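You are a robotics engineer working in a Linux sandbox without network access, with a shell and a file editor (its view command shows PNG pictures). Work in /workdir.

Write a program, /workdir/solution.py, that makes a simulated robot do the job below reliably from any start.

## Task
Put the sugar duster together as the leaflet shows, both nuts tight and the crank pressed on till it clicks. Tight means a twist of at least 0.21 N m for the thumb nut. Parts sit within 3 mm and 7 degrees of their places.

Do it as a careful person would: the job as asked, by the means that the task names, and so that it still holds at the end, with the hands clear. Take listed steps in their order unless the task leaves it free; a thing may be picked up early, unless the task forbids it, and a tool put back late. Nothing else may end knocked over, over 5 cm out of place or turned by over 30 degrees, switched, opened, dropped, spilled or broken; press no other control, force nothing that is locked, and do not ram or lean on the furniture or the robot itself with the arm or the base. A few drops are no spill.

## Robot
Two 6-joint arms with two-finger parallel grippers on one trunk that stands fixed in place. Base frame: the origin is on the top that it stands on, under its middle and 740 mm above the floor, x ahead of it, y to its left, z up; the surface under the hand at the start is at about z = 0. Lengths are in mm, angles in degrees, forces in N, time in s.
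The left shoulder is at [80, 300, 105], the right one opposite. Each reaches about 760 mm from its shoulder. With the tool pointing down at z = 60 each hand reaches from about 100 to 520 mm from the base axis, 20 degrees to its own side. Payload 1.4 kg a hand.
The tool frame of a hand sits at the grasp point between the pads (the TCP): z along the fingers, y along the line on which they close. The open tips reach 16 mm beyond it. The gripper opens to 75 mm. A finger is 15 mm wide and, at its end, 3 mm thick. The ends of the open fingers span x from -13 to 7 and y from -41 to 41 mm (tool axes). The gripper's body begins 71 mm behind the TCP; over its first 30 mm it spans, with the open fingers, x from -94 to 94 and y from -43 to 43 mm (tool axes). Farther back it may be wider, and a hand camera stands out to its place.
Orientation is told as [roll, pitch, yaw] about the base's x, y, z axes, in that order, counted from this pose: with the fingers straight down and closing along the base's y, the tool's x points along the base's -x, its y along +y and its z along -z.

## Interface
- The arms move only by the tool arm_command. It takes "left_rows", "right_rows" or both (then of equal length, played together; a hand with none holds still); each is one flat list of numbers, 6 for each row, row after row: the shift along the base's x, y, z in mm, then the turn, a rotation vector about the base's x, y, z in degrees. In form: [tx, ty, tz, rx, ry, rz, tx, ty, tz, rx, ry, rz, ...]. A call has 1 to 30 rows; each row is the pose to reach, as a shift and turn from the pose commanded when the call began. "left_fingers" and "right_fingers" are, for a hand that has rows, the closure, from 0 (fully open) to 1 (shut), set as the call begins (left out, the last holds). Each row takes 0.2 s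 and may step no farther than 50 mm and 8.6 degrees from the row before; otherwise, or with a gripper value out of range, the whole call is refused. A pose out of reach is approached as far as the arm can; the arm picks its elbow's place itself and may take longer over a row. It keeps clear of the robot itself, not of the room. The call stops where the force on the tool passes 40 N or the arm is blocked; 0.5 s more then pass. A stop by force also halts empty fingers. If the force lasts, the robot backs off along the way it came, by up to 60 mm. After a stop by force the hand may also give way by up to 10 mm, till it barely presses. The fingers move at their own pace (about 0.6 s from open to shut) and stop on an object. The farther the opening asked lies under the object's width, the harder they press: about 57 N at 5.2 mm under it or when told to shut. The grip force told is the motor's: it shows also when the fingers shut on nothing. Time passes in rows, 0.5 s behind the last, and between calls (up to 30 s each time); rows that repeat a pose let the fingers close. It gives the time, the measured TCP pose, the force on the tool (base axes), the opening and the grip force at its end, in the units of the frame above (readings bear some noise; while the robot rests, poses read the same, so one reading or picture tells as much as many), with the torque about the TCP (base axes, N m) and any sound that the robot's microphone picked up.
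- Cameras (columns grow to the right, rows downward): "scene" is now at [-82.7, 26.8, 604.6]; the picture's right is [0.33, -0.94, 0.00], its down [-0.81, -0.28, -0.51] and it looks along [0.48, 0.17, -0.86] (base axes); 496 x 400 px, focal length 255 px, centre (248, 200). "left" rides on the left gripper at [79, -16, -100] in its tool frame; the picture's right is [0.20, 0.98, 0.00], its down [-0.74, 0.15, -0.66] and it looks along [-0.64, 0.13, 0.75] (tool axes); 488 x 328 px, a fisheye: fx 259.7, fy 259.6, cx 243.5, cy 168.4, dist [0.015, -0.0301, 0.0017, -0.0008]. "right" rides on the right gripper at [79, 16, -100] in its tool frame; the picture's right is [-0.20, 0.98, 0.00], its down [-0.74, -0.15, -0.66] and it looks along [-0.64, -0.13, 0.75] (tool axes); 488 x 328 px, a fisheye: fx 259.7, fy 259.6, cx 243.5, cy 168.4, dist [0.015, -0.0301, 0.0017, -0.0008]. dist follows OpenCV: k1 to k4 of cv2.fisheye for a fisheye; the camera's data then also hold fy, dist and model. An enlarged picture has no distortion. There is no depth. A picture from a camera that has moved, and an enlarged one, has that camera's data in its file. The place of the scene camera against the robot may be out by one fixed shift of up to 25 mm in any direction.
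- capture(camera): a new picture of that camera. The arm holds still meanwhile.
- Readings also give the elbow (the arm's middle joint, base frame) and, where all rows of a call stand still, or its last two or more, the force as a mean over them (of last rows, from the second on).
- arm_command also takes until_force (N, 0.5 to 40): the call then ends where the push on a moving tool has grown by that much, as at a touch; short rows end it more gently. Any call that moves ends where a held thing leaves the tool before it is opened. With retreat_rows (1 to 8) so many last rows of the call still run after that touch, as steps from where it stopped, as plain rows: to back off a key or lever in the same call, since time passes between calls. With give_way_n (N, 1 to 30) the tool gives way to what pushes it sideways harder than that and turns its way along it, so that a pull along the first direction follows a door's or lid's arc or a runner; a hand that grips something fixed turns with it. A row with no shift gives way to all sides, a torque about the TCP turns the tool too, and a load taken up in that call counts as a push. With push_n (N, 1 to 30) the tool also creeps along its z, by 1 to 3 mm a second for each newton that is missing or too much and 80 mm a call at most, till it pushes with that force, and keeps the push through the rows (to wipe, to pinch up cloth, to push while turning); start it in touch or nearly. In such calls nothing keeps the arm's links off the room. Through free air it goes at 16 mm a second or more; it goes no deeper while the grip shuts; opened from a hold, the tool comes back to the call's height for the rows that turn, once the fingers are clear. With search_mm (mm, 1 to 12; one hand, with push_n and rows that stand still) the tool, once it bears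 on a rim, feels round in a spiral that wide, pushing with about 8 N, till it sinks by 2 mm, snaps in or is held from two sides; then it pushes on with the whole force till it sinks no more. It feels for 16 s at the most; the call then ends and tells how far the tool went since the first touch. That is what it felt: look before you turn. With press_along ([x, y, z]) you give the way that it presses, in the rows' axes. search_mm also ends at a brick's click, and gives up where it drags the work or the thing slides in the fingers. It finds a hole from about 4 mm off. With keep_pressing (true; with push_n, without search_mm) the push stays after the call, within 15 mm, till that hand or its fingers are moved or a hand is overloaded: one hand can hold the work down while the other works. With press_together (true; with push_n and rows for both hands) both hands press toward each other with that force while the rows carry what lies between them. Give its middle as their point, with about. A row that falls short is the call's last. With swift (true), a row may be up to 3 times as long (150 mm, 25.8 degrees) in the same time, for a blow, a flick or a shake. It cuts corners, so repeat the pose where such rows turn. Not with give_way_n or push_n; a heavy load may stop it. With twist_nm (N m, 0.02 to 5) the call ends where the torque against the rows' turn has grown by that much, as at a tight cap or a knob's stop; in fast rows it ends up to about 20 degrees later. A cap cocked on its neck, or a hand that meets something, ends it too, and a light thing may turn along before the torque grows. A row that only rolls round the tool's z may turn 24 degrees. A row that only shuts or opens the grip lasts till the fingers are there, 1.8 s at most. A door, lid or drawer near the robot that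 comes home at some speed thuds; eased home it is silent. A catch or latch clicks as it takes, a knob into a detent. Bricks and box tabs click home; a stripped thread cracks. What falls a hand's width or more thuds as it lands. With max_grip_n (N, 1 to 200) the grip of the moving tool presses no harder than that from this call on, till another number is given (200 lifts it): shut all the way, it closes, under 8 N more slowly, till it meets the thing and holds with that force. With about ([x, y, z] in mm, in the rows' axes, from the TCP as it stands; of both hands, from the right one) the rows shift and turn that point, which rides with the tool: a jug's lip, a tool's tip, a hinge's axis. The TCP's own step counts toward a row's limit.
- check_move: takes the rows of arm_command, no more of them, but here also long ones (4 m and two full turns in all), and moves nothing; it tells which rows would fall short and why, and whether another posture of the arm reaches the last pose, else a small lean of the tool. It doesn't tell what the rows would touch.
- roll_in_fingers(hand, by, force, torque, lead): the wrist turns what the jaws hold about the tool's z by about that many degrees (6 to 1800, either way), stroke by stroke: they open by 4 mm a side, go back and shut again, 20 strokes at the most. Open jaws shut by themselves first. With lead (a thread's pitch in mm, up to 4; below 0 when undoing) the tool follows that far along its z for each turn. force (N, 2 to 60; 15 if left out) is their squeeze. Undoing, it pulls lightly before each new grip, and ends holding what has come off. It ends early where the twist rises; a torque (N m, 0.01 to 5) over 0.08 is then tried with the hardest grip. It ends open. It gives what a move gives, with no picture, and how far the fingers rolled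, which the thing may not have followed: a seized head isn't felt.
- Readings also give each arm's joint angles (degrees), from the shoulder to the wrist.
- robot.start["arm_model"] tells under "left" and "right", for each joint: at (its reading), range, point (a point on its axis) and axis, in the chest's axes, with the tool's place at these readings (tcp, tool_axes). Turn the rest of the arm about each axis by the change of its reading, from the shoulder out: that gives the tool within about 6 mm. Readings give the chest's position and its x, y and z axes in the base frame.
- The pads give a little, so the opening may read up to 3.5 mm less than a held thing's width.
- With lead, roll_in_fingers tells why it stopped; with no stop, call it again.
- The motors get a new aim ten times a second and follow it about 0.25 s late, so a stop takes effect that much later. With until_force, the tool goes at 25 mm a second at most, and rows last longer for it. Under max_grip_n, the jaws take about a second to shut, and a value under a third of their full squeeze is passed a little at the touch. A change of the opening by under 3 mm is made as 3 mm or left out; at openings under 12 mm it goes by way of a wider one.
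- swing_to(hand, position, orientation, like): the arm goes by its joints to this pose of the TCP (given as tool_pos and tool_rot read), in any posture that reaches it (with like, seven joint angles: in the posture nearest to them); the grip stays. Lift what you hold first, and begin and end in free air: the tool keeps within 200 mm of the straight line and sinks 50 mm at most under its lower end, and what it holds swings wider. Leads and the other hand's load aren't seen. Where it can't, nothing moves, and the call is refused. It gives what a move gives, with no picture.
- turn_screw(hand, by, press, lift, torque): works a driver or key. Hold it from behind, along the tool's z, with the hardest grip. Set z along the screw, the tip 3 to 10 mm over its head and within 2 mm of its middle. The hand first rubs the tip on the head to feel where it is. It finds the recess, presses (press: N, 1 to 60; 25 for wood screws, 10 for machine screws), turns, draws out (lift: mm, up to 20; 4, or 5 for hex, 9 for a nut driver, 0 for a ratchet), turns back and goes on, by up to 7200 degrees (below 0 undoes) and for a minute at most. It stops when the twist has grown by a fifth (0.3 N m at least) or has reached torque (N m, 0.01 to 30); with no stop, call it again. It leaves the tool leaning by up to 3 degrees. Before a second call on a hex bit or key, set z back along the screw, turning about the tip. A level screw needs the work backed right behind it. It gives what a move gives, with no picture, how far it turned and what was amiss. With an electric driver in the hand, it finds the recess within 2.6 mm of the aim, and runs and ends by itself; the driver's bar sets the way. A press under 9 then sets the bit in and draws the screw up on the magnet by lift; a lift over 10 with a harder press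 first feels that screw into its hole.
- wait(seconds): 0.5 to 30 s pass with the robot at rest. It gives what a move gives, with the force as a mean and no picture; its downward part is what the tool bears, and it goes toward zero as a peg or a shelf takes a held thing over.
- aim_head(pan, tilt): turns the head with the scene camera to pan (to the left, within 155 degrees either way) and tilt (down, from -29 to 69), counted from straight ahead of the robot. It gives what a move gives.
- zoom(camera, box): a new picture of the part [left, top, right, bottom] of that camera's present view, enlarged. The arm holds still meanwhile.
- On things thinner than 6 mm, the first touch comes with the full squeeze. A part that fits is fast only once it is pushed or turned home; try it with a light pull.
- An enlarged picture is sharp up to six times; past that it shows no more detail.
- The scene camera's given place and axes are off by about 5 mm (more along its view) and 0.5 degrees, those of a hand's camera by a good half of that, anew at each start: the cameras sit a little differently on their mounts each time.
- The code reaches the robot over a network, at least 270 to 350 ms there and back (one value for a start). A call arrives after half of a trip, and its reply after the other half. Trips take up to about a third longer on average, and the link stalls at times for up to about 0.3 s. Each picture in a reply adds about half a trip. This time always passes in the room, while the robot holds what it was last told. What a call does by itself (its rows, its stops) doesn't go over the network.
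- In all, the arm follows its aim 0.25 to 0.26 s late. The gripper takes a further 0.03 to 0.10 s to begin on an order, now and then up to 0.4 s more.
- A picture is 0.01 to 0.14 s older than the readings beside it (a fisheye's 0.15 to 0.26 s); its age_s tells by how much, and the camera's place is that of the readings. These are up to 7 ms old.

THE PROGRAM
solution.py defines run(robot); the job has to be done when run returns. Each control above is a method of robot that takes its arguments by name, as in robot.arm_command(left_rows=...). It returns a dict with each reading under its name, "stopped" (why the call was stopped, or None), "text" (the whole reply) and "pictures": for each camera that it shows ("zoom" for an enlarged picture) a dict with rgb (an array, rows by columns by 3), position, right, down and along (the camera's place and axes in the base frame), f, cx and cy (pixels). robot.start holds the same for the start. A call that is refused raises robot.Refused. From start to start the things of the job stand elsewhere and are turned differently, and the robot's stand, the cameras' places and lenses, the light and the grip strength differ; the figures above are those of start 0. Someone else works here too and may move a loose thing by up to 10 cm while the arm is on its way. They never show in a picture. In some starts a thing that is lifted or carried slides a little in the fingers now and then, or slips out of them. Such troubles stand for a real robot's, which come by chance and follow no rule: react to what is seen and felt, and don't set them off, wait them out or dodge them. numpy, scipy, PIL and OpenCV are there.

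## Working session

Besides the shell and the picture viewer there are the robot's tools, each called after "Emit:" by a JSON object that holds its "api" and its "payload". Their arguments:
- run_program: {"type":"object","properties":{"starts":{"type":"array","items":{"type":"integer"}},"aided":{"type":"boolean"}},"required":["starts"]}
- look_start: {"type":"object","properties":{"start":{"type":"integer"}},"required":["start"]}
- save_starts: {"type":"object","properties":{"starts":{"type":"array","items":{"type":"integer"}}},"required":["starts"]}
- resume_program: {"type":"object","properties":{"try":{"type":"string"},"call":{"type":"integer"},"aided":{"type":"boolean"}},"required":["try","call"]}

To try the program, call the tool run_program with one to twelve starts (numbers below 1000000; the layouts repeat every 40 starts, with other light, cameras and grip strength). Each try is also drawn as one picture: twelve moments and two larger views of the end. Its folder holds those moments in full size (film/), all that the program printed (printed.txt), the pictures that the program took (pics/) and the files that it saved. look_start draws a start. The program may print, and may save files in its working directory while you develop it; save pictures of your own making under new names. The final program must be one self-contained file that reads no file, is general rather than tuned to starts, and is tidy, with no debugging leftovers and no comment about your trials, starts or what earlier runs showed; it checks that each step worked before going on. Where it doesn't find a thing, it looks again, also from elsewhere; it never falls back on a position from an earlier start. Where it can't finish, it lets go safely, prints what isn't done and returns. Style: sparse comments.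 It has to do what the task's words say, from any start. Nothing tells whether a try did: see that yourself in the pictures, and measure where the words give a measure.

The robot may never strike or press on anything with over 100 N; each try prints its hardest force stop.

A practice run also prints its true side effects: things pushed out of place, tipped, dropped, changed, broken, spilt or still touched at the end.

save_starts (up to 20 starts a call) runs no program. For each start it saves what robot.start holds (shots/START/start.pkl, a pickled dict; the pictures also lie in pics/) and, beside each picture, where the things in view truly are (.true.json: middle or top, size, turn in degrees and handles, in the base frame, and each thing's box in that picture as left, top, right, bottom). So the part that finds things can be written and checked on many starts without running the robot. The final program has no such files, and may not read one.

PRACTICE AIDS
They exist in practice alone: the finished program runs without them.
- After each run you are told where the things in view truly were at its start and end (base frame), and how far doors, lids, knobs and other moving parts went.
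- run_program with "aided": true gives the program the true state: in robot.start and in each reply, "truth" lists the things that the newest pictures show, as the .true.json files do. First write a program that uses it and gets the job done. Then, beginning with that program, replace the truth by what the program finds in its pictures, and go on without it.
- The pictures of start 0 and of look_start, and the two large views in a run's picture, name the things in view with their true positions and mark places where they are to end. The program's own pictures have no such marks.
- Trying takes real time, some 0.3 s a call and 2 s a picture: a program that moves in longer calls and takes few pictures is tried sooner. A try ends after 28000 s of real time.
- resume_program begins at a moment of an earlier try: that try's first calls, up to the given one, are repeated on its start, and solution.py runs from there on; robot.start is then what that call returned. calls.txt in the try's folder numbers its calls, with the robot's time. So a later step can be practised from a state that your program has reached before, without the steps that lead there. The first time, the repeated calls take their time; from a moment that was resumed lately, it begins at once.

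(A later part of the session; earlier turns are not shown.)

```bash
cd /workdir && ls && ls src dev && wc -l src/*.py && cat build.sh && cat dev/stop.txt dev/resume.txt && cat dev/drv.py && cat dev/e8.py
```

```text
__pycache__
build.sh
dev
m1.png
m2.png
pics
runs
shots
solution.py
src
start0
dev:
dbg.py
drv.py
e1.py
e10.py
e11.py
e12.py
e2.py
e3.py
e4.py
e5.py
e6.py
e7.py
e8.py
e9.py
ed.py
geo.py
geo2.py
k0.py
k1.py
lg.sh
lib.py
mont.py
off.py
resume.txt
stop.txt
t1.py
t10.py
t11.py
t12.py
t13.py
t14.py
t15.py
t16.py
t17.py
t18.py
t19.py
t2.py
t20.py
t21.py
t22.py
t23.py
t24.py
t25.py
t26.py
t27.py
t28.py
t29.py
t3.py
t30.py
t31.py
t32.py
t33.py
t34.py
t35.py
t36.py
t4.py
t5.py
t6.py
t7.py
t8.py
t9.py
v0.py

src:
a_math.py
b_shape.py
c_vision.py
d_parts.py
e_arm.py
e_find.py
f_calib.py
g_plan.py
h_bench.py
i_hands.py
j_job.py
   81 src/a_math.py
  126 src/b_shape.py
  159 src/c_vision.py
  179 src/d_parts.py
  226 src/e_arm.py
   58 src/e_find.py
   57 src/f_calib.py
  111 src/g_plan.py
  265 src/h_bench.py
  237 src/i_hands.py
  437 src/j_job.py
 1936 total
#!/bin/bash
# usage: build.sh [dev files to append]
cd /workdir; cat src/[a-z]_*.py > dev/lib.py; cat dev/lib.py "$@" > solution.py; python3 -m py_compile solution.py
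none
034_start0
import pickle,time,traceback
np.set_printoptions(precision=2,suppress=True,linewidth=170)
LF=open('log.txt','w')
def log(*a): print(*a,file=LF,flush=True)
LOG=[]; T0=time.time(); FF=open('fits.pk','wb'); LASTV=[None]; NOW=[0]
_best=Fit.best
def _b(self,*a,**k):
    m=_best(self,*a,**k)
    if TAG[0]:
        f=self; v=f.view; kinds={id(k.shape):n for n,k in globals().items() if isinstance(k,Kind)}; kinds.update({id(s):'F%d'%k for k,s in FINGERS.items()})
        new=LOG[-1:]!=[id(v.rgb)] or LASTV[0] is not v; LOG[:]=[id(v.rgb)]; LASTV[0]=v
        pickle.dump(dict(tag=TAG[0],t=NOW[0],pic=dict(rgb=cv2.imencode('.png',v.rgb)[1] if new else None,f=v.f,cx=v.centre[0]+.5,cy=v.centre[1]+.5),cam=v.T,group=[(kinds.get(id(s)),S) for s,S in f.group],covers=[(kinds.get(id(s)),S) for s,S in f.covers],prior=f.prior,cov=f.cov,T=m.T,share=m.share,count=m.count),FF); FF.flush()
    return m
Fit.best=_b; TAG=['']
NAMES={'bearing ring':RING,'catch pan':PAN,'wire grid':GRID,'square column':COLUMN,'hopper bridge':BRIDGE,'thumb nut':NUT,'spout collar':COLLAR,'hopper tube':TUBE,'sieve cup':CUP,'stirring paddle':PADDLE,'hopper lid':LID,'shaft bush':BUSH,'crank handle':CRANK,'duster base':BASE}
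def true_thing(t):
    k=NAMES[t['name']]; T=upright(*t['centre'][:2],t['foot_top_z'][0],t['yaw'])
    return Thing(k,T@pose((-21,0,0)) if k is CRANK else T)
SENDS=[]; _send=Arm.send
def _s(self,aims,*a,**k):
    q0=self.q; a0=self.aim
    try: _send(self,aims,*a,**k)
    finally:
        odd=[l for l in self.reply['text'].split('\n') if not l.startswith(('left_','right_','time_s','chest','head pan','stops so far')) and 'joints allow' not in l]
        if odd: log('   TEXT',' | '.join(odd)[:200])
        NOW[0]=self.reply['time_s']
        SENDS.append(dict(hand=self.hand,q0=q0,a0=a0,aims=np.array(aims),q=self.q,sag=self.sag.copy(),tag=TAG[0],F=self.force,M=self.torque,t=self.reply['time_s'],opening=self.opening))
Arm.send=_s
def compare(job):
    out=[]
    for t in job.robot.start.get('truth',[]):
        if t['name'] in NAMES:
            k=true_thing(t); c=[x for x in job.loose+job.built if x.kind is k.kind]
            if c: out.append('%s %s'%(k.kind.name,min([(x.T-k.T)[:3,3] for x in c],key=norm).round()))
    log('vs truth','; '.join(out))
def dump():
    pickle.dump(SENDS,open('sends.pkl','wb'))
def dump_views(job): pickle.dump([(dict(rgb=v.rgb,f=v.f,cx=v.centre[0]+.5,cy=v.centre[1]+.5),v.T) for v in job.views],open('views.pkl','wb'))
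import os,io,glob
KINDS={n:k for n,k in list(globals().items()) if isinstance(k,Kind)}
ROBOT=[None]
def _plain(o,memo):
    if id(o) in memo: return ('ref',memo[id(o)])
    if isinstance(o,Kind): return ('K',[n for n,k in KINDS.items() if k is o][0])
    if o is ROBOT[0]: return ('R',)
    if isinstance(o,View): return ('v',None)
    if isinstance(o,(Arm,Thing,Load,Calibration,Grip,Plan,Bench)):
        memo[id(o)]=len(memo); i=memo[id(o)]
        return ('o',type(o).__name__,i,{k:_plain(v,memo) for k,v in o.__dict__.items() if k not in('views',)})
    if isinstance(o,(list,tuple)): return ('l',type(o).__name__,[_plain(v,memo) for v in o])
    if isinstance(o,dict) and 'pictures' not in o and 'rgb' not in o: return ('d',[(_plain(k,memo),_plain(v,memo)) for k,v in o.items()])
    if isinstance(o,dict): return ('v',{k:v for k,v in o.items() if k not in('pictures','rgb','truth')})
    return ('v',o)
def _rich(p,memo):
    t=p[0]
    if t=='ref': return memo[p[1]]
    if t=='K': return KINDS[p[1]]
    if t=='R': return ROBOT[0]
    if t=='v': return p[1]
    if t=='l': return (list if p[1]=='list' else tuple)(_rich(v,memo) for v in p[2])
    if t=='d': return {_rich(k,memo):_rich(v,memo) for k,v in p[1]}
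    o=memo[p[2]]=object.__new__(globals()[p[1]])
    for k,v in p[3].items(): setattr(o,k,_rich(v,memo))
    return o
def now(job): return max(a.reply['time_s'] for a in job.arms)
def checkpoint(job,tag):
    ROBOT[0]=job.robot; r=job.robot.wait(seconds=.5)
    for a in job.arms: a.note(r)
    pickle.dump(_plain(job,{}),open('ck_%.1f.pkl'%r['time_s'],'wb')); log('CHECKPOINT',tag,r['time_s'])
def restore(robot):
    ROBOT[0]=robot; t=robot.start['time_s']
    if t<1: return None
    src=open('/workdir/dev/resume.txt').read().strip()
    f=min(glob.glob('/workdir/runs/%s/ck_*.pkl'%src),key=lambda f:abs(float(f.split('ck_')[1][:-4])-t))
    log('RESTORED',f,t); job=_rich(pickle.load(open(f,'rb')),{}); job.views=[]
    for a in job.arms: a.note(robot.start); a.adrift=getattr(a,'adrift',True)
    return job
_log=log; SEEN={}
def log(*a):
    _log(*a)
    if a[0]=='DONE': dump(); checkpoint(JOB[0],a[1])
    if a[0]=='DONE' and a[1]==open('/workdir/dev/stop.txt').read().strip(): raise KeyError('stop')
    if a[0] in ('TROUBLE',): dump(); print(*a)
JOB=[None]; TAG[0]=''; _fit=Job.fit
def _f(self,step): TAG[0]=step.kind.name; _fit(self,step)
Job.fit=_f
class Spy:
    def __init__(s,r): s.r=r
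    def __getattr__(s,n): return getattr(s.r,n)
    def zoom(s,**k):
        out=s.r.zoom(**k); job=JOB[0]
        for t in out.get('truth',[]):
            c=np.array(t['centre'] if 'centre' in t else [0,0,0]); old=SEEN.setdefault(t['name'],[])
            held=job.load and NAMES.get(t['name']) is job.load.thing.kind
            if not held and all(norm(c-o)>3 for o in old):
                if old: _log('   TRUTH',t['name'],c,t.get('yaw'),{k:v for k,v in t.items() if k in('tilt','lean','up','lies')})
                old.append(c)
        return out
def run(robot):
    robot=Spy(robot); job=JOB[0]=restore(robot)
    try:
        if not job:
            job=JOB[0]=Job(robot); job.survey(); compare(job); checkpoint(job,'survey')
        TAG[0]='end'; job.done=len(job.built)-1; job.clicked=getattr(job,'clicked',False); job.assemble(); print('all done'); job.leave()
    except Trouble as e: print(TAG[0],repr(e)); log(traceback.format_exc()); job.leave()
    except Exception as e: print(TAG[0],repr(e)); log(traceback.format_exc())
    dump(); print('cpu %.0f'%time.process_time(),'mem',__import__('resource').getrusage(0).ru_maxrss//1024)
```

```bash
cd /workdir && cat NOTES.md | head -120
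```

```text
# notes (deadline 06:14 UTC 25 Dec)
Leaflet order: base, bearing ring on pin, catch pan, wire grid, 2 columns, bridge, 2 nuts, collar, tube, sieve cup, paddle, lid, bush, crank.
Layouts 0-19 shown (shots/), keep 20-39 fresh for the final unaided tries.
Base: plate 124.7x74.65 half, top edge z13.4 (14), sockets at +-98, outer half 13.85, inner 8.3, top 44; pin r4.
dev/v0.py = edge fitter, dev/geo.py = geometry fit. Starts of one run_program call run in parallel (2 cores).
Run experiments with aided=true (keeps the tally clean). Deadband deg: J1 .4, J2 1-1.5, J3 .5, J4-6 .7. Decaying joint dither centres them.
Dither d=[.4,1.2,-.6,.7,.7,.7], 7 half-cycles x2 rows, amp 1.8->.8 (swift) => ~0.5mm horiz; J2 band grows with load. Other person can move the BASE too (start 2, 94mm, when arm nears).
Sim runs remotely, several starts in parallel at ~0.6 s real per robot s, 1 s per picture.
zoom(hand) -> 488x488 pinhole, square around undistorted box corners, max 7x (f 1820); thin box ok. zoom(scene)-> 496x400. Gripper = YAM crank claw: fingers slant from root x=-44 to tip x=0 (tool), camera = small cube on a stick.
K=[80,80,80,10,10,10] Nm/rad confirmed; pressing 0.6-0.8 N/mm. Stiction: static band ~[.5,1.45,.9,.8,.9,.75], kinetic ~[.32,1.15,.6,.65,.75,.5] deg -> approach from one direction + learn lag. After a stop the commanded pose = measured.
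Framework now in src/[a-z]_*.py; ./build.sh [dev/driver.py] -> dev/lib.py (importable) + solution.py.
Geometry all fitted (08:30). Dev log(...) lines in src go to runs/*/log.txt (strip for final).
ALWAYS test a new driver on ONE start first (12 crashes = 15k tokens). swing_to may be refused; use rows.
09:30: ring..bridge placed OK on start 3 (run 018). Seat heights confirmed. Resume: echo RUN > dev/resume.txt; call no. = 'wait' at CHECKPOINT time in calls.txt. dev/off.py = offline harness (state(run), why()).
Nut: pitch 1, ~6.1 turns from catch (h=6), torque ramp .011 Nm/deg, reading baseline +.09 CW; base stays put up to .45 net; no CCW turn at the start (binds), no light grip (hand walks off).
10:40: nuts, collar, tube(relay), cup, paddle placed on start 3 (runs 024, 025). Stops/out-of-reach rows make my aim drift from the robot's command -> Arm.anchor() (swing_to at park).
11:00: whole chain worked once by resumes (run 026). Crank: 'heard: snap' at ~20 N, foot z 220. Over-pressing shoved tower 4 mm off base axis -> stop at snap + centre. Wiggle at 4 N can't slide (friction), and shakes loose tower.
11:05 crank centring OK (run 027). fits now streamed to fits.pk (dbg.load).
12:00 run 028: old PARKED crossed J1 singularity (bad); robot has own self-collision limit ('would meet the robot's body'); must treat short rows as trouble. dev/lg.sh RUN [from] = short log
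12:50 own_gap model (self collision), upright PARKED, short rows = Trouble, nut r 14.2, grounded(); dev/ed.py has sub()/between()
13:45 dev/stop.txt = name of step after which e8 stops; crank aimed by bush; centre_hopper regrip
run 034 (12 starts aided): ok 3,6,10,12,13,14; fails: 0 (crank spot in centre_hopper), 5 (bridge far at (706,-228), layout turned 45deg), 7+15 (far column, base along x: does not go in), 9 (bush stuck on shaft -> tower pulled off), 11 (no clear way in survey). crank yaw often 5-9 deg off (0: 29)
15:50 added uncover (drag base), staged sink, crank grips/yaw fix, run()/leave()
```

```bash
cd /workdir && cat src/a_math.py src/b_shape.py src/c_vision.py
```

```text
"""Assembles the sugar duster in the order of its leaflet. Lengths are in mm, angles in degrees."""
import itertools
from dataclasses import dataclass, field

import cv2
import numpy as np
from scipy.spatial import ConvexHull
from scipy.spatial.transform import Rotation

inv, norm = np.linalg.inv, np.linalg.norm


class Trouble(Exception):
    """A step did not work out."""


# ---------------------------------------------------------------- poses

def turn(axis, angle):
    c, s = np.cos(np.radians(angle)), np.sin(np.radians(angle))
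    i, j = (axis + 1) % 3, (axis + 2) % 3
    R = np.eye(3)
    R[i, i], R[i, j], R[j, i], R[j, j] = c, -s, s, c
    return R


def pose(p=(0, 0, 0), R=np.eye(3)):
    T = np.eye(4)
    T[:3, :3], T[:3, 3] = R, p
    return T


def upright(x, y, z, yaw=0):
    return pose((x, y, z), turn(2, yaw))


def raised(T, height):
    return pose((0, 0, height)) @ T


def spun(T, angle):
    return T @ upright(0, 0, 0, angle)


def facing_away(T):
    return T if T[:2, 0] @ T[:2, 3] > 0 else spun(T, 180)


def apply(T, P):
    return np.asarray(P, float) @ T[:3, :3].T + T[:3, 3]


def expm(x):
    return pose(x[:3], cv2.Rodrigues(np.radians(x[3:], dtype=float))[0])


def logm(T):
    return np.r_[T[:3, 3], Rotation.from_matrix(T[:3, :3]).as_rotvec(degrees=True)]


def yaw_of(T):
    return np.degrees(np.arctan2(T[1, 0] - T[0, 1], T[0, 0] + T[1, 1]))


def lean_of(T):
    return np.degrees(np.arccos(np.clip(T[2, 2], -1, 1)))


def wrap(angle, period=360):
    return (angle + period / 2) % period - period / 2


def spread(*sigmas):
    return np.diag(np.square(sigmas, dtype=float))


def axes(right, down, along):
    U, _, V = np.linalg.svd(np.array([right, down, along]).T)
    return U @ V


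# ---------------------------------------------------------------- shapes

class Cylinder:
    def __init__(self, r, z0, z1, at=(0, 0)):
        self.r, self.z0, self.z1, self.at = r, z0, z1, np.array(at)

    def span(self, P, D):
        Q = P[:, :2] - self.at
        a, b = (D[:, :2] ** 2).sum(1) + 1e-12, (Q * D[:, :2]).sum(1)
        w = np.sqrt(np.maximum(b * b - a * ((Q * Q).sum(1) - self.r ** 2), 0))
        t = (np.array([self.z0, self.z1]) - P[:, 2:]) / (D[:, 2:] + 1e-12)
        return np.maximum((-b - w) / a, t.min(1)), np.minimum((-b + w) / a, t.max(1))

    def distance(self, P):
        side = np.hypot(P[:, 0] - self.at[0], P[:, 1] - self.at[1]) - self.r
        end = np.maximum(self.z0 - P[:, 2], P[:, 2] - self.z1)
        return np.where((side > 0) & (end > 0), np.hypot(side, end), np.maximum(side, end))


class Hull:
    def __init__(self, corners):
        planes = np.unique(ConvexHull(corners).equations.round(6), axis=0)
        self.normals, self.offsets = planes[:, :3], planes[:, 3]

    def span(self, P, D):
        rate = D @ self.normals.T + 1e-12
        t = -(P @ self.normals.T + self.offsets) / rate
        return np.where(rate < 0, t, -1e9).max(1), np.where(rate > 0, t, 1e9).min(1)

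    def distance(self, P):
        return (P @ self.normals.T + self.offsets).max(1)


def corners(hx, hy, z, at=(0, 0), yaw=0):
    return (np.array([[-hx, -hy, z], [hx, -hy, z], [hx, hy, z], [-hx, hy, z]]) + [*at, 0]) @ turn(2, yaw).T


def square(half, z):
    ends = corners(half, half, z)
    return np.linspace(ends, np.roll(ends, 1, 0), 16, endpoint=False).reshape(-1, 3)


def block(hx, hy, z0, z1, at=(0, 0), yaw=0):
    return Hull(np.r_[corners(hx, hy, z0, at, yaw), corners(hx, hy, z1, at, yaw)])


class Shape:
    """Solids that block sight and motion, and the edges that show in a picture."""

    def __init__(self, solids=()):
        self.solids, self.lines, self.circles, self.cones = list(solids), [], [], []

    def solid(self, body, hole=None):
        self.solids.append((body, hole))
        return self

    def tube(self, r, z0, z1, bore=0, at=(0, 0)):
        return self.solid(Cylinder(r, z0, z1, at), Cylinder(bore, z0 - 99, z1 + 99, at) if bore else None)

    def lathe(self, *profile, at=(0, 0), smooth=False):
        """Edges of a turned face, given as (radius, height) pairs; it has a contour where it rises."""
        self.circles += [(*at, z, r, 0) for r, z in (profile[::len(profile) - 1] if smooth else profile)]
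        self.cones += [(*at, *a, *b) for a, b in zip(profile, profile[1:]) if b[1] - a[1] > 2]
        return self

    def wire(self, r, z, half):
        self.circles += [(0, 0, z, r, half), (0, 0, z, r, -half)]
        return self

    def loop(self, points):
        self.lines += zip(points, np.roll(points, 1, 0))
        return self

    def box(self, hx, hy, z0, z1, at=(0, 0), yaw=0, bore=0):
        low, high = corners(hx, hy, z0, at, yaw), corners(hx, hy, z1, at, yaw)
        self.lines += zip(low, high)
        if bore:
            self.loop(corners(bore, bore, z1, at, yaw))
        hole = block(bore, bore, z0 - 99, z1 + 99, at, yaw) if bore else None
        return self.loop(high).solid(Hull(np.r_[low, high]), hole)

    def outline(self, eye, step):
        """Points along the edges as seen from the eye, and the edges' directions there."""
        lines, P, D = list(self.lines), [np.zeros((0, 3))], [np.zeros((0, 3))]
        for x, y, r0, z0, r1, z1 in self.cones:
            level = r0 + (r1 - r0) * (eye[2] - z0) / (z1 - z0)
            half = np.arccos(np.clip(level / (np.hypot(eye[0] - x, eye[1] - y) + 1e-9), -1, 1))
            for a in np.arctan2(eye[1] - y, eye[0] - x) + np.array([-half, half]):
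                lines.append([np.array([x + r * np.cos(a), y + r * np.sin(a), z]) for r, z in ((r0, z0), (r1, z1))])
        for a, b in lines:
            n = max(2, int(norm(b - a) / step))
            P.append(a + (b - a) * (np.arange(n)[:, None] + .5) / n)
            D.append(np.tile((b - a) / norm(b - a), (n, 1)))
        for x, y, z, r, half in self.circles:
            t = np.linspace(0, 2 * np.pi, max(8, int(2 * np.pi * r / step)), endpoint=False)
            P.append(np.c_[x + r * np.cos(t), y + r * np.sin(t), z + 0 * t])
            D.append(np.c_[-np.sin(t), np.cos(t), 0 * t])
            if half:
                sideways = np.cross(D[-1], eye - P[-1])
                P[-1] += np.sign(half) * max(abs(half), .27 * step) * sideways / norm(sideways, axis=1)[:, None]
        return np.vstack(P), np.vstack(D)

    def hides(self, eye, P):
        reach = norm(eye - P, axis=1)
        D = (eye - P) / reach[:, None]
        hidden = np.zeros(len(P), bool)
        for body, hole in self.solids:
            a, b = body.span(P, D)
            a, b = np.maximum(a, 0), np.minimum(b, reach)
            depth = b - a
            if hole:
                c, d = hole.span(P, D)
                depth -= np.maximum(0, np.minimum(b, d) - np.maximum(a, c))
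            hidden |= depth > .4
        return hidden

    def seen(self, eye, step):
        P, D = self.outline(eye, step)
        shown = ~self.hides(eye, P)
        return P[shown], D[shown]

    def distance(self, P):
        return np.min([np.maximum(body.distance(P), -hole.distance(P)) if hole else body.distance(P)
                       for body, hole in self.solids], axis=0)


# ---------------------------------------------------------------- fitting shapes to pictures

class View:
    """A pinhole picture, taken from the camera pose T."""

    def __init__(self, picture, T):
        self.rgb, self.f, self.T = np.asarray(picture['rgb']), picture['f'], T
        self.centre = np.array([picture['cx'], picture['cy']]) - .5
        self.size = np.array(self.rgb.shape[1::-1])
        self.image = cv2.GaussianBlur(self.rgb.astype(np.float32), (0, 0), .8)
        self.gx = cv2.Sobel(self.image, -1, 1, 0, scale=1 / 8)
        self.gy = cv2.Sobel(self.image, -1, 0, 1, scale=1 / 8)
        self.maps, self.colours = None, None

    def pixels(self, P):
        C = (P - self.T[:3, 3]) @ self.T[:3, :3]
        return C[..., :2] / np.maximum(C[..., 2:], 1) * self.f + self.centre

    def ground(self, u, z):
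        rays = np.c_[(u - self.centre) / self.f, np.ones(len(u))] @ self.T[:3, :3].T
        return self.T[:3, 3] + rays * (z - self.T[2, 3]) / np.minimum(rays[:, 2:], -1e-6)

    def inside(self, u, border=3):
        return ((u > border) & (u < self.size - 1 - border)).all(-1)

    def across(self, P, D):
        u = self.pixels(P)
        t = self.pixels(P + .05 * D) - u
        return u, np.c_[-t[:, 1], t[:, 0]] / (norm(t, axis=1)[:, None] + 1e-12)

    def lookup(self, table, u, outside, *layer):
        shown = self.inside(u, 0)
        u = np.where(shown[..., None], u + .5, 0).astype(int)
        return np.where(shown, table[(*layer, u[..., 1], u[..., 0])], outside)

    def directions(self, P, D):
        n = self.across(P, D)[1]
        return np.round(np.arctan2(n[:, 1], n[:, 0]) * 8 / np.pi).astype(int) % 8

    def painted(self, colour):
        if self.colours is None:
            r, g, b = np.log(self.image + 8).transpose(2, 0, 1)
            red, yellow = (r - g > .5) & (b - g < .3), (b - g < -.42) & (r - g <= .5) & (r - g > -.1)
            plain, light = ~red & ~yellow & (r - g > -.17) & (b - g < .3), g - np.median(g)
            self.colours = dict(red=red, yellow=yellow, plain=plain, dark=plain & (light < -.2), pale=plain & (light > 0))
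        return self.colours[colour]

    def tints(self, P):
        """The colours at these points, with little weight on their brightness."""
        u = np.clip(self.pixels(P) + .5, 0, self.size - 1).astype(int)
        r, g, b = np.log(self.image[u[:, 1], u[:, 0]] + 8).T
        return np.c_[r - g, b - g, .1 * g]

    def edge_maps(self):
        """Distance to the nearest edge, for each of eight edge directions."""
        if self.maps is None:
            angle, strength = slopes(self.gx, self.gy)
            dx, dy = ((16 * strength * f(angle)).astype(np.int16) for f in (np.cos, np.sin))
            edge = cv2.Canny(dx, dy, 30, 60, L2gradient=True) > 0
            alike = [edge & (np.abs(np.cos(angle - k * np.pi / 8)) > .94) for k in range(8)]
            self.maps = np.array([cv2.distanceTransform((~a).astype(np.uint8), cv2.DIST_L2, 3) for a in alike])
        return self.maps

    def edges_near(self, u, n, reach):
        """Offsets along n and strengths of the three best edges at each point."""
        steps = np.arange(-reach - 1, reach + 1.01, .5)
        X, Y = ((u[:, i, None] + n[:, i, None] * steps).astype(np.float32) for i in (0, 1))
        gx, gy = (cv2.remap(g, X, Y, cv2.INTER_CUBIC) for g in (self.gx, self.gy))
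        nx, ny = n[:, 0, None, None], n[:, 1, None, None]
        a, along = np.sqrt(((gx * nx + gy * ny) ** 2).mean(2)), np.sqrt(((gy * nx - gx * ny) ** 2).mean(2))
        m = a[:, 1:-1]
        peak = np.where((m > a[:, :-2]) & (m >= a[:, 2:]) & (m > 1.2) & (along[:, 1:-1] < .5 * m + .3), m, 0)
        i, k = np.arange(len(u))[:, None], np.argsort(-peak, axis=1)[:, :3]
        bend = np.minimum(a[i, k] - 2 * a[i, k + 1] + a[i, k + 2], -1e-6)
        return np.where(peak[i, k] > 0, steps[k + 1] + .25 * (a[i, k] - a[i, k + 2]) / bend, 1e3), peak[i, k]


def slopes(gx, gy):
    xx, yy, xy = (gx * gx).mean(2), (gy * gy).mean(2), (gx * gy).mean(2)
    return .5 * np.arctan2(2 * xy, xx - yy), np.sqrt((xx + yy) / 2 + np.hypot((xx - yy) / 2, xy))


@dataclass
class Match:
    T: np.ndarray
    share: float = 0.
    count: int = 0
    information: np.ndarray = None


class Fit:
    """Finds the pose T of a rigid group of (shape, pose in the group) behind (shape, world pose) covers."""

    def __init__(self, view, group, T, cov, covers=()):
        self.view, self.group, self.prior, self.cov, self.covers = view, group, T, cov, list(covers)
        self.weight = inv(cov)

    def visible(self, T, spacing):
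        eye = self.view.T[:3, 3]
        step = spacing * norm(eye - T[:3, 3]) / self.view.f
        parts = [(shape.outline(apply(inv(T @ S), eye), step), S) for shape, S in self.group]
        P = np.vstack([apply(S, p) for (p, _), S in parts])
        D = np.vstack([d @ S[:3, :3].T for (_, d), S in parts])
        W = apply(T, P)
        keep = np.flatnonzero(self.view.inside(self.view.pixels(W)))
        for shape, S in [(shape, T @ S) for shape, S in self.group] + self.covers:
            S = inv(S)
            keep = keep[~shape.hides(apply(S, eye), apply(S, W[keep]))]
        return P[keep], D[keep]

    def search(self, seed):
        T, view, rng = self.prior, self.view, np.random.default_rng(seed)
        P, D = self.visible(T, 5)
        if len(P) < 12:
            return T
        some = rng.permutation(len(P))[:160]
        P, D = P[some], D[some]
        way = view.directions(apply(T, P), D @ T[:3, :3].T)
        best, cov = np.zeros((1, 6)), self.cov
        for cap in (24, 14, 9, 6, 4, 3):
            X = np.r_[best, rng.multivariate_normal(best[:10].mean(0), cov, 1200 if len(best) == 1 else 400)]
            R = T[:3, :3] @ Rotation.from_rotvec(X[:, 3:], degrees=True).as_matrix()
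            u = view.pixels(P @ R.transpose(0, 2, 1) + apply(T, X[:, :3])[:, None])
            miss = np.minimum(view.lookup(view.edge_maps(), u, .7 * cap, way) / cap, 1)
            best = X[np.argsort(miss.mean(1) + .002 * ((X @ self.weight) * X).sum(1))[:24]]
            cov = 1.3 * np.cov(best.T) + 1e-3 * self.cov
        return T @ expm(best[0])

    def refine(self, T):
        view = self.view
        slack = max(1, .25 * view.f / norm(view.T[:3, 3] - T[:3, 3]))
        for reach, sigma in ((6, 3), (4, 1.5), (3, .8 * slack), (1 + slack, .6 * slack)):
            P, D = self.visible(T, 4)
            if len(P) < 12:
                return Match(T)
            u, n = view.across(apply(T, P), D @ T[:3, :3].T)
            offsets, strengths = view.edges_near(u, n, reach)
            rows = np.arange(len(P))
            for _ in range(4):
                E = offsets - ((view.pixels(apply(T, P)) - u) * n).sum(1)[:, None]
                W = np.minimum(strengths / 6, 1) / (1 + (E / sigma) ** 2) ** 2
                e, w = E[rows, W.argmax(1)], .2 * W.max(1)
                S = inv(view.T) @ T
                C = apply(S, P)
                g = np.c_[n, -(n * C[:, :2]).sum(1) / C[:, 2]] * view.f / C[:, 2:] @ S[:3, :3]
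                J = np.c_[g, np.radians(np.cross(P, g))]
                H = (J.T * w) @ J
                T = T @ expm(np.linalg.solve(H + self.weight, (J.T * w) @ e + self.weight @ logm(inv(T) @ self.prior)))
        return Match(T, np.mean(np.abs(e) < slack), len(P), H)

    def best(self, enough=.75, tries=3):
        found = []
        for seed in range(tries):
            found.append(self.refine(self.search(seed)))
            if found[-1].share > enough:
                break
        return max(found, key=lambda match: match.share * min(match.count, 40))
```

```bash
cd /workdir && cat src/d_parts.py src/e_arm.py
```

```text
# ---------------------------------------------------------------- the kit

@dataclass
class Grip:
    """The fingers close on this width round a point of the part, their lowest corner at its height."""
    at: tuple
    width: float
    azimuths: tuple = (0,)
    price: float = 0

    def tool(self, azimuth, tilt):
        x = .5 + tilt / 12
        rise = max((corner - x) * np.sin(np.radians(tilt)) for corner in (-5, 6.5))
        return pose(np.add(self.at, [0, 0, rise]), tool_axes(azimuth, tilt)) @ pose((-x, 0, -16))


@dataclass(eq=False)
class Kind:
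    """A sort of part. Its frame is under the middle of its foot; a symmetry of 0 means round."""
    name: str
    shape: Shape
    radius: float
    height: float
    paint: list
    grips: list = field(default_factory=list)
    symmetry: float = 0
    squeeze: float = 200
    swivel: float = 0  # how far it may have turned unseen

    def yaw_doubt(self, doubt):
        return max(doubt, self.swivel) if self.symmetry else .01


@dataclass(eq=False)
class Thing:
    kind: Kind
    T: np.ndarray

    def item(self):
        return self.kind.shape, self.T

    def distance(self, P):
        return self.kind.shape.distance(apply(inv(self.T), P))

    def box(self, border=0):
        r = self.kind.radius + border
        t = np.radians(np.arange(0, 360, 45))
        return apply(self.T, [(r * np.cos(a), r * np.sin(a), z) for a in t for z in (0, self.kind.height)])


SPAN = 98


def base_shape():
    shape = Shape().solid(block(124.7, 74.65, 0, 13.4)).loop(corners(124.7, 74.65, 13.4))
    shape.tube(4, 14, 38).lathe((4, 14), (4, 37), (3, 38))
    for x in (-SPAN, SPAN):
        shape.box(13.85, 13.85, 14, 44, (x, 0), bore=8.3)
    return shape


def ring_shape():
    return Shape().tube(16, 0, 9, 5.45).lathe((16, 0), (16, 9), (5.45, 9), (4.45, 8))


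def pan_shape():
    return (Shape().tube(61, 0, 4).tube(62.4, 6, 14, 62).tube(65.7, 19, 20, 64.4).tube(10, 0, 22)
            .lathe((61, 0), (66, 20), (64.4, 20), (60.5, 4), (10, 4), (10, 22), (8, 24)))


def grid_shape():
    shape = Shape().tube(16, 0, 26, 11.5).lathe((16, 0), (16, 26), (11.5, 26)).tube(57, 7.7, 7.75, 55)
    for r in np.linspace(23.5, 56, 5):
        shape.wire(r, 7.75, .6)
    return shape


def column_shape():
    return Shape().box(8, 8, 2, 105).loop(corners(8, 8, 2)).tube(2.9, 105, 123).lathe((2.9, 105), (2.9, 123), (2, 124))


def bridge_shape(r=31.9, bore=22.2, half=13, length=112, hole=3.9):
    shape = Shape().tube(r, 0, 10, bore).lathe((r, 0), (r, 10), (bore, 10), (bore, 0))
    for s in (-1, 1):
        shape.solid(block((length - 26) / 2, half, 0, 10, (s * (length + 26) / 2, 0))).lathe((hole, 10), at=(s * SPAN, 0))
        for z in (0, 10):
            edge = np.array([(s * x, y, z) for x, y in ((30, -half), (length, -half), (length, half), (30, half))])
            shape.lines += zip(edge, edge[1:])
    return shape


def nut_shape():
    return Shape().tube(7.7, 0, 4).tube(14.2, 4, 14, 3.35).lathe((7.7, 0), (7.7, 4), (14.2, 4), (14.2, 14), (3.35, 14))


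def collar_shape(cup=24.4, floor=19):
    return (Shape().tube(21, 2, 16, 17).tube(28, 16, floor, 17).tube(28, floor, 30, cup)
            .lathe((19.1, 0), (21, 2), (21, 16), (28, 16), (28, 30), (cup, 30), (cup, floor), (17, floor)))


def tube_shape():
    return Shape().tube(24, 1, 52, 21).lathe((24, 1), (24, 52), (21, 52), (21, 0))


def cup_shape(bore=17.7, body=20.5, under=46, low=1):
    return (Shape().tube(body, low, under, bore).tube(27, under, 55, bore)
            .lathe((body, low), (body, under), (27, under), (27, 55), (bore, 55)))


def paddle_shape(r=17, fin=14.2, half=1.3, shaft=4, shoulder=78, tip=3):
    shape = Shape().tube(shaft, 0, shoulder).tube(tip, shoulder, 89)
    shape.lathe((shaft, fin), (shaft, shoulder), (tip, shoulder), (tip, 87.8), (1.8, 89))
    for yaw in range(0, 360, 60):
        shape.box((r - 4) / 2, half, 0, fin, ((r + 4) / 2, 0), yaw)
    return shape


def lid_shape():
    return (Shape().tube(17.3, 1, 6, 7.4).tube(27, 6, 16, 7.4)
            .lathe((17.3, 1), (17.3, 6), (27, 6), (27, 16), (7.4, 16)))


def bush_shape():
    return Shape().tube(7, .8, 10, 4.3).tube(12, 10, 20, 4.3).lathe((7, .8), (7, 10), (12, 10), (12, 20), (4.3, 20))


def crank_shape(knob=(45.8, 0)):
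    return (Shape().tube(11, 0, 15.2).tube(9, 15, 17.1).lathe((11, 0), (11, 15.2), (9.1, 17.1))
            .box(21.6, 5.75, 0, 7.5, (30.6, 0)).loop(corners(21.6, 5.75, 0, (30.6, 0)))
            .tube(5.9, 7.5, 30, at=knob).tube(7.5, 22, 26, at=knob).lathe((6, 7.5), (8, 25.5), (6, 30), at=knob, smooth=True))


def tray_shape(hx, hy):
    return Shape().solid(block(hx, hy, 0, 12), block(hx - 7, hy - 7, -9, 99)).loop(corners(hx, hy, 12.1))


def room_shape():
    """The leaflet and the walls, as they stand behind and beside the hopper tray."""
    leaflet = Hull([(x, y, z) for y in (-262, 166) for x, z in ((168, 0), (215, 300), (360, 0), (360, 300))])
    return Shape().solid(leaflet).solid(block(200, 1500, 0, 900, (555, 0))).solid(block(1500, 200, 0, 900, (0, -525)))


def dabs(colour, r, z, at=(0, 0)):
    t = np.radians(np.arange(20, 360, 45))
    return [(colour, np.c_[at[0] + r * np.cos(t), at[1] + r * np.sin(t), z + 0 * t])]


def askew(*angles, ends=(0,)):
    return tuple({end + side * a for end in ends for a in angles for side in (-1, 1)})


BASE = Kind('base', base_shape(), 146, 44, [('pale', corners(110, 60, 14)), ('pale', corners(50, 45, 14))], symmetry=180)
RING = Kind('bearing ring', ring_shape(), 16, 9, dabs('pale', 11, 9), [Grip((0, 0, 1.5), 32)])
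PAN = Kind('catch pan', pan_shape(), 66, 24, dabs('plain', 35, 4), [Grip((0, 0, 7), 20)])
GRID = Kind('wire grid', grid_shape(), 57, 26, dabs('red', 13.5, 26), [Grip((0, 0, 11), 32)])
COLUMN = Kind('column', column_shape(), 12, 124, dabs('plain', 4, 70), [Grip((0, 0, 78), 16)], 90)
BRIDGE = Kind('bridge', bridge_shape(), 113, 10, dabs('red', 27, 10) + [('red', corners(80, 7, 10))],
              [Grip((0, 0, -1), 64, askew(0, 20, 33, 43)), Grip((0, 0, 2), 64, askew(0, 20, 33, 43), 4)], 180)
NUT = Kind('thumb nut', nut_shape(), 14, 14, dabs('yellow', 9, 14), [Grip((0, 0, 2.5), 28)])
COLLAR = Kind('spout collar', collar_shape(), 28, 30, dabs('dark', 25, 28), [Grip((0, 0, 19.5), 56)])
TUBE = Kind('hopper tube', tube_shape(), 24, 52, dabs('plain', 22.5, 52), [Grip((0, 0, 28), 48)])
CUP = Kind('sieve cup', cup_shape(), 27, 55, dabs('yellow', 22, 55), [Grip((0, 0, 47), 54)], squeeze=20)
PADDLE = Kind('paddle', paddle_shape(), 17, 89, dabs('plain', 2, 40), [Grip((0, 0, 60), 8, (0, -15, 15, 30))], 60)
LID = Kind('lid', lid_shape(), 27, 16, dabs('red', 18, 16), [Grip((0, 0, 9), 54)])
BUSH = Kind('bush', bush_shape(), 12, 20, dabs('yellow', 8.5, 20), [Grip((0, 0, 13), 24)])
CRANK = Kind('crank', crank_shape(), 53, 30, dabs('dark', 6, 17) + dabs('red', 3, 24, (46, 0)),
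             [Grip((0, 0, 3), 22, askew(0, 14, ends=(0, 180))), Grip((0, 0, 9), 22, askew(28, 40, ends=(0, 180)), 2),
              Grip((0, 0, 9.5), 22, askew(55, 75, ends=(0, 180)), 9)], 360, swivel=9)

HOLDER = Kind('holder', Shape().box(14.5, 14.5, 0, 20, bore=9).loop(corners(14.5, 14.5, 0)), 21, 20, [], symmetry=90)
HOPPER_TRAY = Kind('hopper tray', tray_shape(160, 135).solid(block(17, 4, 0, 12, (118, 70))).solid(
    block(17, 4, 0, 12, (118, -70))), 210, 13, [], symmetry=180)
PAN_TRAY = Kind('pan tray', tray_shape(160, 145), 216, 13, [], symmetry=180)
TRAY_SIZES = {HOPPER_TRAY: (160, 135), PAN_TRAY: (160, 145)}
ROOM = Kind('room', room_shape(), 2000, 900, [])
POST = Kind('post', Shape().tube(54, 0, 70).tube(44, 0, 700), 50, 700, [])
SHOULDER = Kind('shoulder', Shape().tube(52, 0, 150).solid(block(38, 102, 0, 21)), 110, 150, [])


# ---------------------------------------------------------------- the arms

DOWN = np.diag([-1., 1, -1])
LOWEST, HIGHEST = np.array([-148, -88, 22, -88, 2, -118]), np.array([173, 118, 175, 88, 178, 118])
STIFFNESS = np.radians([80, 80, 80, 10, 10, 10])  # N m per degree
SLIDING = np.array([.33, 1.15, .65, .65, .7, .5])  # lag of a joint that moves
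STICKING = np.array([.55, 1.6, .95, .85, .95, .8])  # lag at which it breaks loose
LEAST_STEP = np.array([.3, .6, .3, .2, .2, .3])
SCATTER = np.array([.08, .25, .12, .07, .07, .1])  # of the place where a joint stops
BENDING = np.array([0, .035, .1, .26, 1.4, 0])  # degrees per N m between motor and link
# Unknown at the start: the joints' zeros, the place of the arm's root and that of its camera.
ARM_ERRORS = np.array([1.5, .8, 1, 3.5, 3, 3.5, 10, 6, 4, .5, .7, .01, 1.8, 1.8, 1.8, .25, .25, .25])
TIP = np.array([.5, 0, 16])


def tool_axes(azimuth, tilt):
    return turn(2, azimuth) @ turn(1, -tilt) @ DOWN


def finger(side, growth=0):
    rings = ((16, -5, 3), (-40, -62, 19), (-62, -97, 25))
    return np.array([(x, side * y, z + growth) for z, back, thick in rings
                     for x in (back - growth, 6.5 + growth) for y in (-growth / 2, thick + growth)])


FINGERS = {side: Shape().solid(Hull(finger(side, 1.5))) for side in (-1, 1)}


class Arm:
    """One arm. Joint angles q are as read; poses T are true ones, by way of the fitted errors."""

    def __init__(self, robot, hand):
        self.robot, self.hand = robot, hand
        s = self.side = 1 if hand == 'left' else -1
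        self.root = pose((60, 300 * s, 0))
        self.mount = pose((78.3, -16.2 * s, -99.6),
                          axes([.203 * s, .979, 0], [-.739, .153 * s, -.656], [-.643, .133 * s, .755]))
        self.lens = robot.start['pictures'][hand]
        self.errors, self.sag, self.way = np.zeros(len(ARM_ERRORS)), np.zeros(6), np.zeros(6)
        self.note(robot.start)
        self.aim, self.stop, self.adrift = self.q, '', False

    def chain(self, q):
        s = self.side
        A = turn(2, -s * q[0])
        B, C, D = (A @ turn(1, a) for a in (q[1], q[1] + q[2] - 90, q[1] + q[2] + q[3] - 180))
        E = D @ turn(0, s * (q[4] - 90))
        F = E @ turn(2, s * q[5])
        points = np.cumsum([self.root[:3, 3] + [0, 0, 105], 20 * A[:, 0], 264 * B[:, 2], C @ [245, 0, 60],
                            -74 * D[:, 2], np.zeros(3)], axis=0)
        hinges = np.array([-s * A[:, 2], A[:, 1], A[:, 1], A[:, 1], s * D[:, 0], s * E[:, 2]])
        return pose(points[5] + F @ [-44.05, 0, -166.27], F @ DOWN), points, hinges

    def solve(self, T):
        s, F = self.side, T[:3, :3] @ DOWN
        wrist = T[:3, 3] + F @ [44.05, 0, 166.27] - self.root[:3, 3] - [0, 0, 105]
        heading = np.degrees(np.arctan2(wrist[1], wrist[0]))
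        G = turn(2, -heading) @ F
        pitch, forearm = np.arctan2(G[0, 2], G[2, 2]), np.hypot(245, 60)
        x, z = np.hypot(*wrist[:2]) - 20 + 74 * np.sin(pitch), wrist[2] + 74 * np.cos(pitch)
        bend = np.arccos(np.clip((x * x + z * z - 264 ** 2 - forearm ** 2) / (2 * 264 * forearm), -1, 1))
        q2 = np.arctan2(x, z) - np.arctan2(forearm * np.sin(bend), 264 + forearm * np.cos(bend))
        q3 = bend + np.arctan2(60, 245)
        return np.degrees([np.radians(-s * heading), q2, q3, pitch + np.pi - q2 - q3,
                           np.pi / 2 - s * np.arcsin(np.clip(G[1, 2], -1, 1)), s * np.arctan2(G[1, 0], G[1, 1])])

    def droop(self, q):
        T, P, hinges = self.chain(q)
        centres = np.r_[(P[:4] + P[1:5]) / 2, [P[4], P[4] + 70 * T[:3, 2]]]
        masses = np.array([0, 1, 1, .4, .4, .7])
        levers = np.array([masses[j:] @ (centres[j:] - P[j]) for j in range(6)])
        return BENDING * 9.81e-3 * (levers[:, 0] * hinges[:, 1] - levers[:, 1] * hinges[:, 0])

    def tool(self, q=None, errors=None):
        q, errors = self.q if q is None else q, self.errors if errors is None else errors
        return self.root @ expm(errors[6:12]) @ inv(self.root) @ self.chain(q + errors[:6] + self.droop(q))[0]

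    def camera(self, q=None, errors=None):
        return self.tool(q, errors) @ self.mount @ expm((self.errors if errors is None else errors)[12:])

    def joints(self, T, exact=True):
        q = self.solve(self.root @ inv(self.root @ expm(self.errors[6:12])) @ T) - self.errors[:6]
        return q - self.droop(q) if exact else q

    def leeway(self, q):
        """Degrees to spare before a joint ends, or the wrist comes over the first axis."""
        wrist = 20 + np.array([264, 252, 74]) @ np.sin(np.radians(np.cumsum(q[1:4]) - [0, 13.8, 0]))
        return min((q - LOWEST).min(), (HIGHEST - q).min(), (wrist - 40) / 4)

    def note(self, reply):
        R = Rotation.from_euler('xyz', reply[self.hand + '_tool_rot'], degrees=True).as_matrix() @ DOWN
        T, angles = pose(reply[self.hand + '_tool_pos'], R), np.delete(reply[self.hand + '_joint angles'], 2)
        read, P, hinges = self.chain(angles)
        J = np.r_[np.radians(np.cross(hinges, T[:3, 3] - P)).T, hinges.T, 2.5 * np.eye(6)]
        gap = np.r_[(T - read)[:3, 3], logm(T @ inv(read))[3:], np.zeros(6)]
        self.q = angles + np.linalg.lstsq(J, gap, rcond=None)[0]
        self.opening, self.reply = reply[self.hand + '_opening'], reply
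        self.force = np.array(reply[self.hand + '_wrist_force'])
        self.torque = np.array(reply[self.hand + '_wrist_torque'])

    def anchor(self):
        """Makes the robot's commanded pose the aim again, which a stop leaves a little off."""
        T = self.chain(self.aim)[0]
        angles = Rotation.from_matrix(T[:3, :3] @ DOWN).as_euler('xyz', degrees=True)
        try:
            self.note(self.robot.swing_to(hand=self.hand, position=T[:3, 3].tolist(), orientation=angles.tolist(),
                                          like=np.insert(self.aim, 2, 0).tolist()))
            self.sag, self.adrift = np.zeros(6), False
        except self.robot.Refused:
            log('anchor refused')
        log('anchor', self.aim - self.q, self.reply['time_s'])

    def send(self, aims, opening=None, **options):
        """Commands the joint angles one row each, with more rows where a step is too long."""
        path = [self.aim]
        for q in aims:
            step = logm(inv(self.chain(path[-1])[0]) @ self.chain(q)[0])
            n = 1 + int(max(norm(step[:3]) / 44, norm(step[3:]) / 7.6))
            path += list(np.linspace(path[-1], q, n + 1)[1:])
        if opening is not None:
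            options[self.hand + '_fingers'] = float(np.clip(1 - opening / 75, 0, 1))
        for i in range(1, len(path), 30):
            start, rows = self.chain(self.aim)[0], []
            for q in path[i:i + 30]:
                T = self.chain(q)[0]
                rows += [*(T - start)[:3, 3].tolist(), *logm(T @ inv(start))[3:].tolist()]
            try:
                self.note(self.robot.arm_command(**{self.hand + '_rows': rows}, **options))
            except self.robot.Refused as refusal:
                raise Trouble(f'a move was refused: {refusal}')
            self.stop = self.reply['stopped'] or 'out of reach' * ('out of reach' in self.reply['text'])
            self.aim = self.q if self.stop else q
            if self.stop:
                self.adrift = True
                raise Trouble(f'the {self.hand} arm stopped: {self.stop}')

    def follow(self, path, hold=1, learn=True, **options):
        """Moves through the joint angles, leading each joint by its friction lag."""
        aims, last, moved = [], self.q, np.zeros(6)
        for q in path:
            moved = np.where((q - last) * moved < 0, 0, moved) + q - last
            self.way, last = np.where(np.abs(moved) > .15, np.sign(moved), self.way), q
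            aims.append(np.clip(q + self.sag + SLIDING * self.way, LOWEST + 2, HIGHEST - 2))
        self.send(aims + aims[-1:] * hold, **options)
        if learn:
            self.sag += np.where(np.abs(moved) > 1, np.clip(last - self.q, -.6, .6) * .7, 0)

    def slide(self, T, pace=8, **options):
        """Moves the tool in a straight line, by the pace in each row."""
        start = self.tool()
        step = logm(inv(start) @ T)
        n = 1 + int(max(norm(step[:3]), 5 * norm(step[3:])) / pace)
        self.follow([self.joints(start @ expm(step * (i + 1) / n)) for i in range(n)], **options)

    def rates(self, point):
        """How far a point that rides with the tool moves and turns for a degree of each joint."""
        _, P, hinges = self.chain(self.q + self.errors[:6])
        return np.r_[np.radians(np.cross(hinges, point - self.errors[6:9] - P)).T, hinges.T]

    def miss(self, G, goal):
        T = self.tool() @ G
        return np.r_[(goal - T)[:3, 3], logm(goal @ inv(T))[3:]]

    def nudge(self, G, goal, weights, learn=True):
        """One step of the tool's frame G toward the goal, by those joints that can make it cleanly."""
        J, miss = self.rates(goal[:3, 3]) * weights[:, None], self.miss(G, goal) * weights
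        least, step = miss @ miss, np.zeros(6)
        for used in itertools.product((0, 1), repeat=6):
            trial = np.linalg.lstsq(J * used, miss, rcond=None)[0] * used
            trial = np.sign(trial) * np.maximum(np.abs(trial), LEAST_STEP)
            scatter = SCATTER * used * np.where(trial * self.way < 0, 1.5, 1) * norm(J, axis=0)
            cost = np.sum((miss - J @ trial) ** 2) + scatter @ scatter + .03 * sum(used)
            if cost < least:
                least, step = cost, trial
        if not step.any():
            return False
        q, way = self.q, np.sign(step)
        aim = q + self.sag + step + SLIDING * way
        self.send([q + self.sag + way * np.maximum(STICKING, SLIDING + np.abs(step) / 2), aim, aim])
        self.way = np.where(way, way, self.way)
        log('     nudge', step, 'got', self.q - q, 'miss', self.miss(G, goal))
        if learn:
            self.sag += np.abs(way) * np.clip(q + step - self.q, -.4, .4) * .6
        return True

    def approach(self, G, goal, weights, heights, tries=4):
        """Comes down over the goal through the heights, and evens out at the last."""
        for height in heights:
            self.nudge(G, raised(goal, height), weights)
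        for _ in range(tries):
            if not self.nudge(G, raised(goal, heights[-1]), weights * [1, 1, .5, 1, 1, 1]):
                break

    def lead(self, point, force, way=(0, 0, -1)):
        """The joints' lead that makes the point press that way with the force."""
        return force * np.degrees(way @ self.rates(point)[:3]) / 1000 / STIFFNESS

    def shake(self, aim, size):
        """Goes to the aim, with the wrist circling round it less and less, which takes the friction out."""
        t = np.arange(12) * np.pi / 2.5
        swings = np.c_[np.zeros((len(t), 3)), np.cos(t), 1.2 * np.sin(t), 2 * np.cos(t + .8)] * np.linspace(1, .4, len(t))[:, None]
        self.send([*(aim + size * swings), aim] if size else [aim] * 3)

    def grip(self, opening, **options):
        self.send([self.aim] * 2, opening=opening, **options)

    def relax(self, opening):
        self.send([self.q + self.sag] * 2, opening=opening, max_grip_n=200)

    def fingers(self):
        T = self.tool()
        return [(shape, T @ pose((0, side * self.opening / 2, 0))) for side, shape in FINGERS.items()]

    def look(self, points, border=.06):
        """An enlarged picture that takes in the points."""
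        T, lens = self.camera(), self.lens
        C = apply(inv(T), points)
        u = np.clip(C[:, :2] / np.maximum(C[:, 2:], 1), [-1.2, -1.15], [1.2, 1.15])
        middle, half = (u.min(0) + u.max(0)) / 2, np.ptp(u, axis=0).max() / 2 + border
        ends = middle + [[-half, 0], [half, 0]]
        ends *= (np.arctan(norm(ends, axis=1)) / norm(ends, axis=1))[:, None]
        (left, a), (right, b) = np.clip(ends * lens['f'] + [lens['cx'], lens['cy']], 0, [488, 326])
        box = [int(min(left, 448)), int((a + b) / 2), int(max(right, 40)), int((a + b) / 2) + 2]
        return View(self.robot.zoom(camera=self.hand, box=box)['pictures']['zoom'], T)
```

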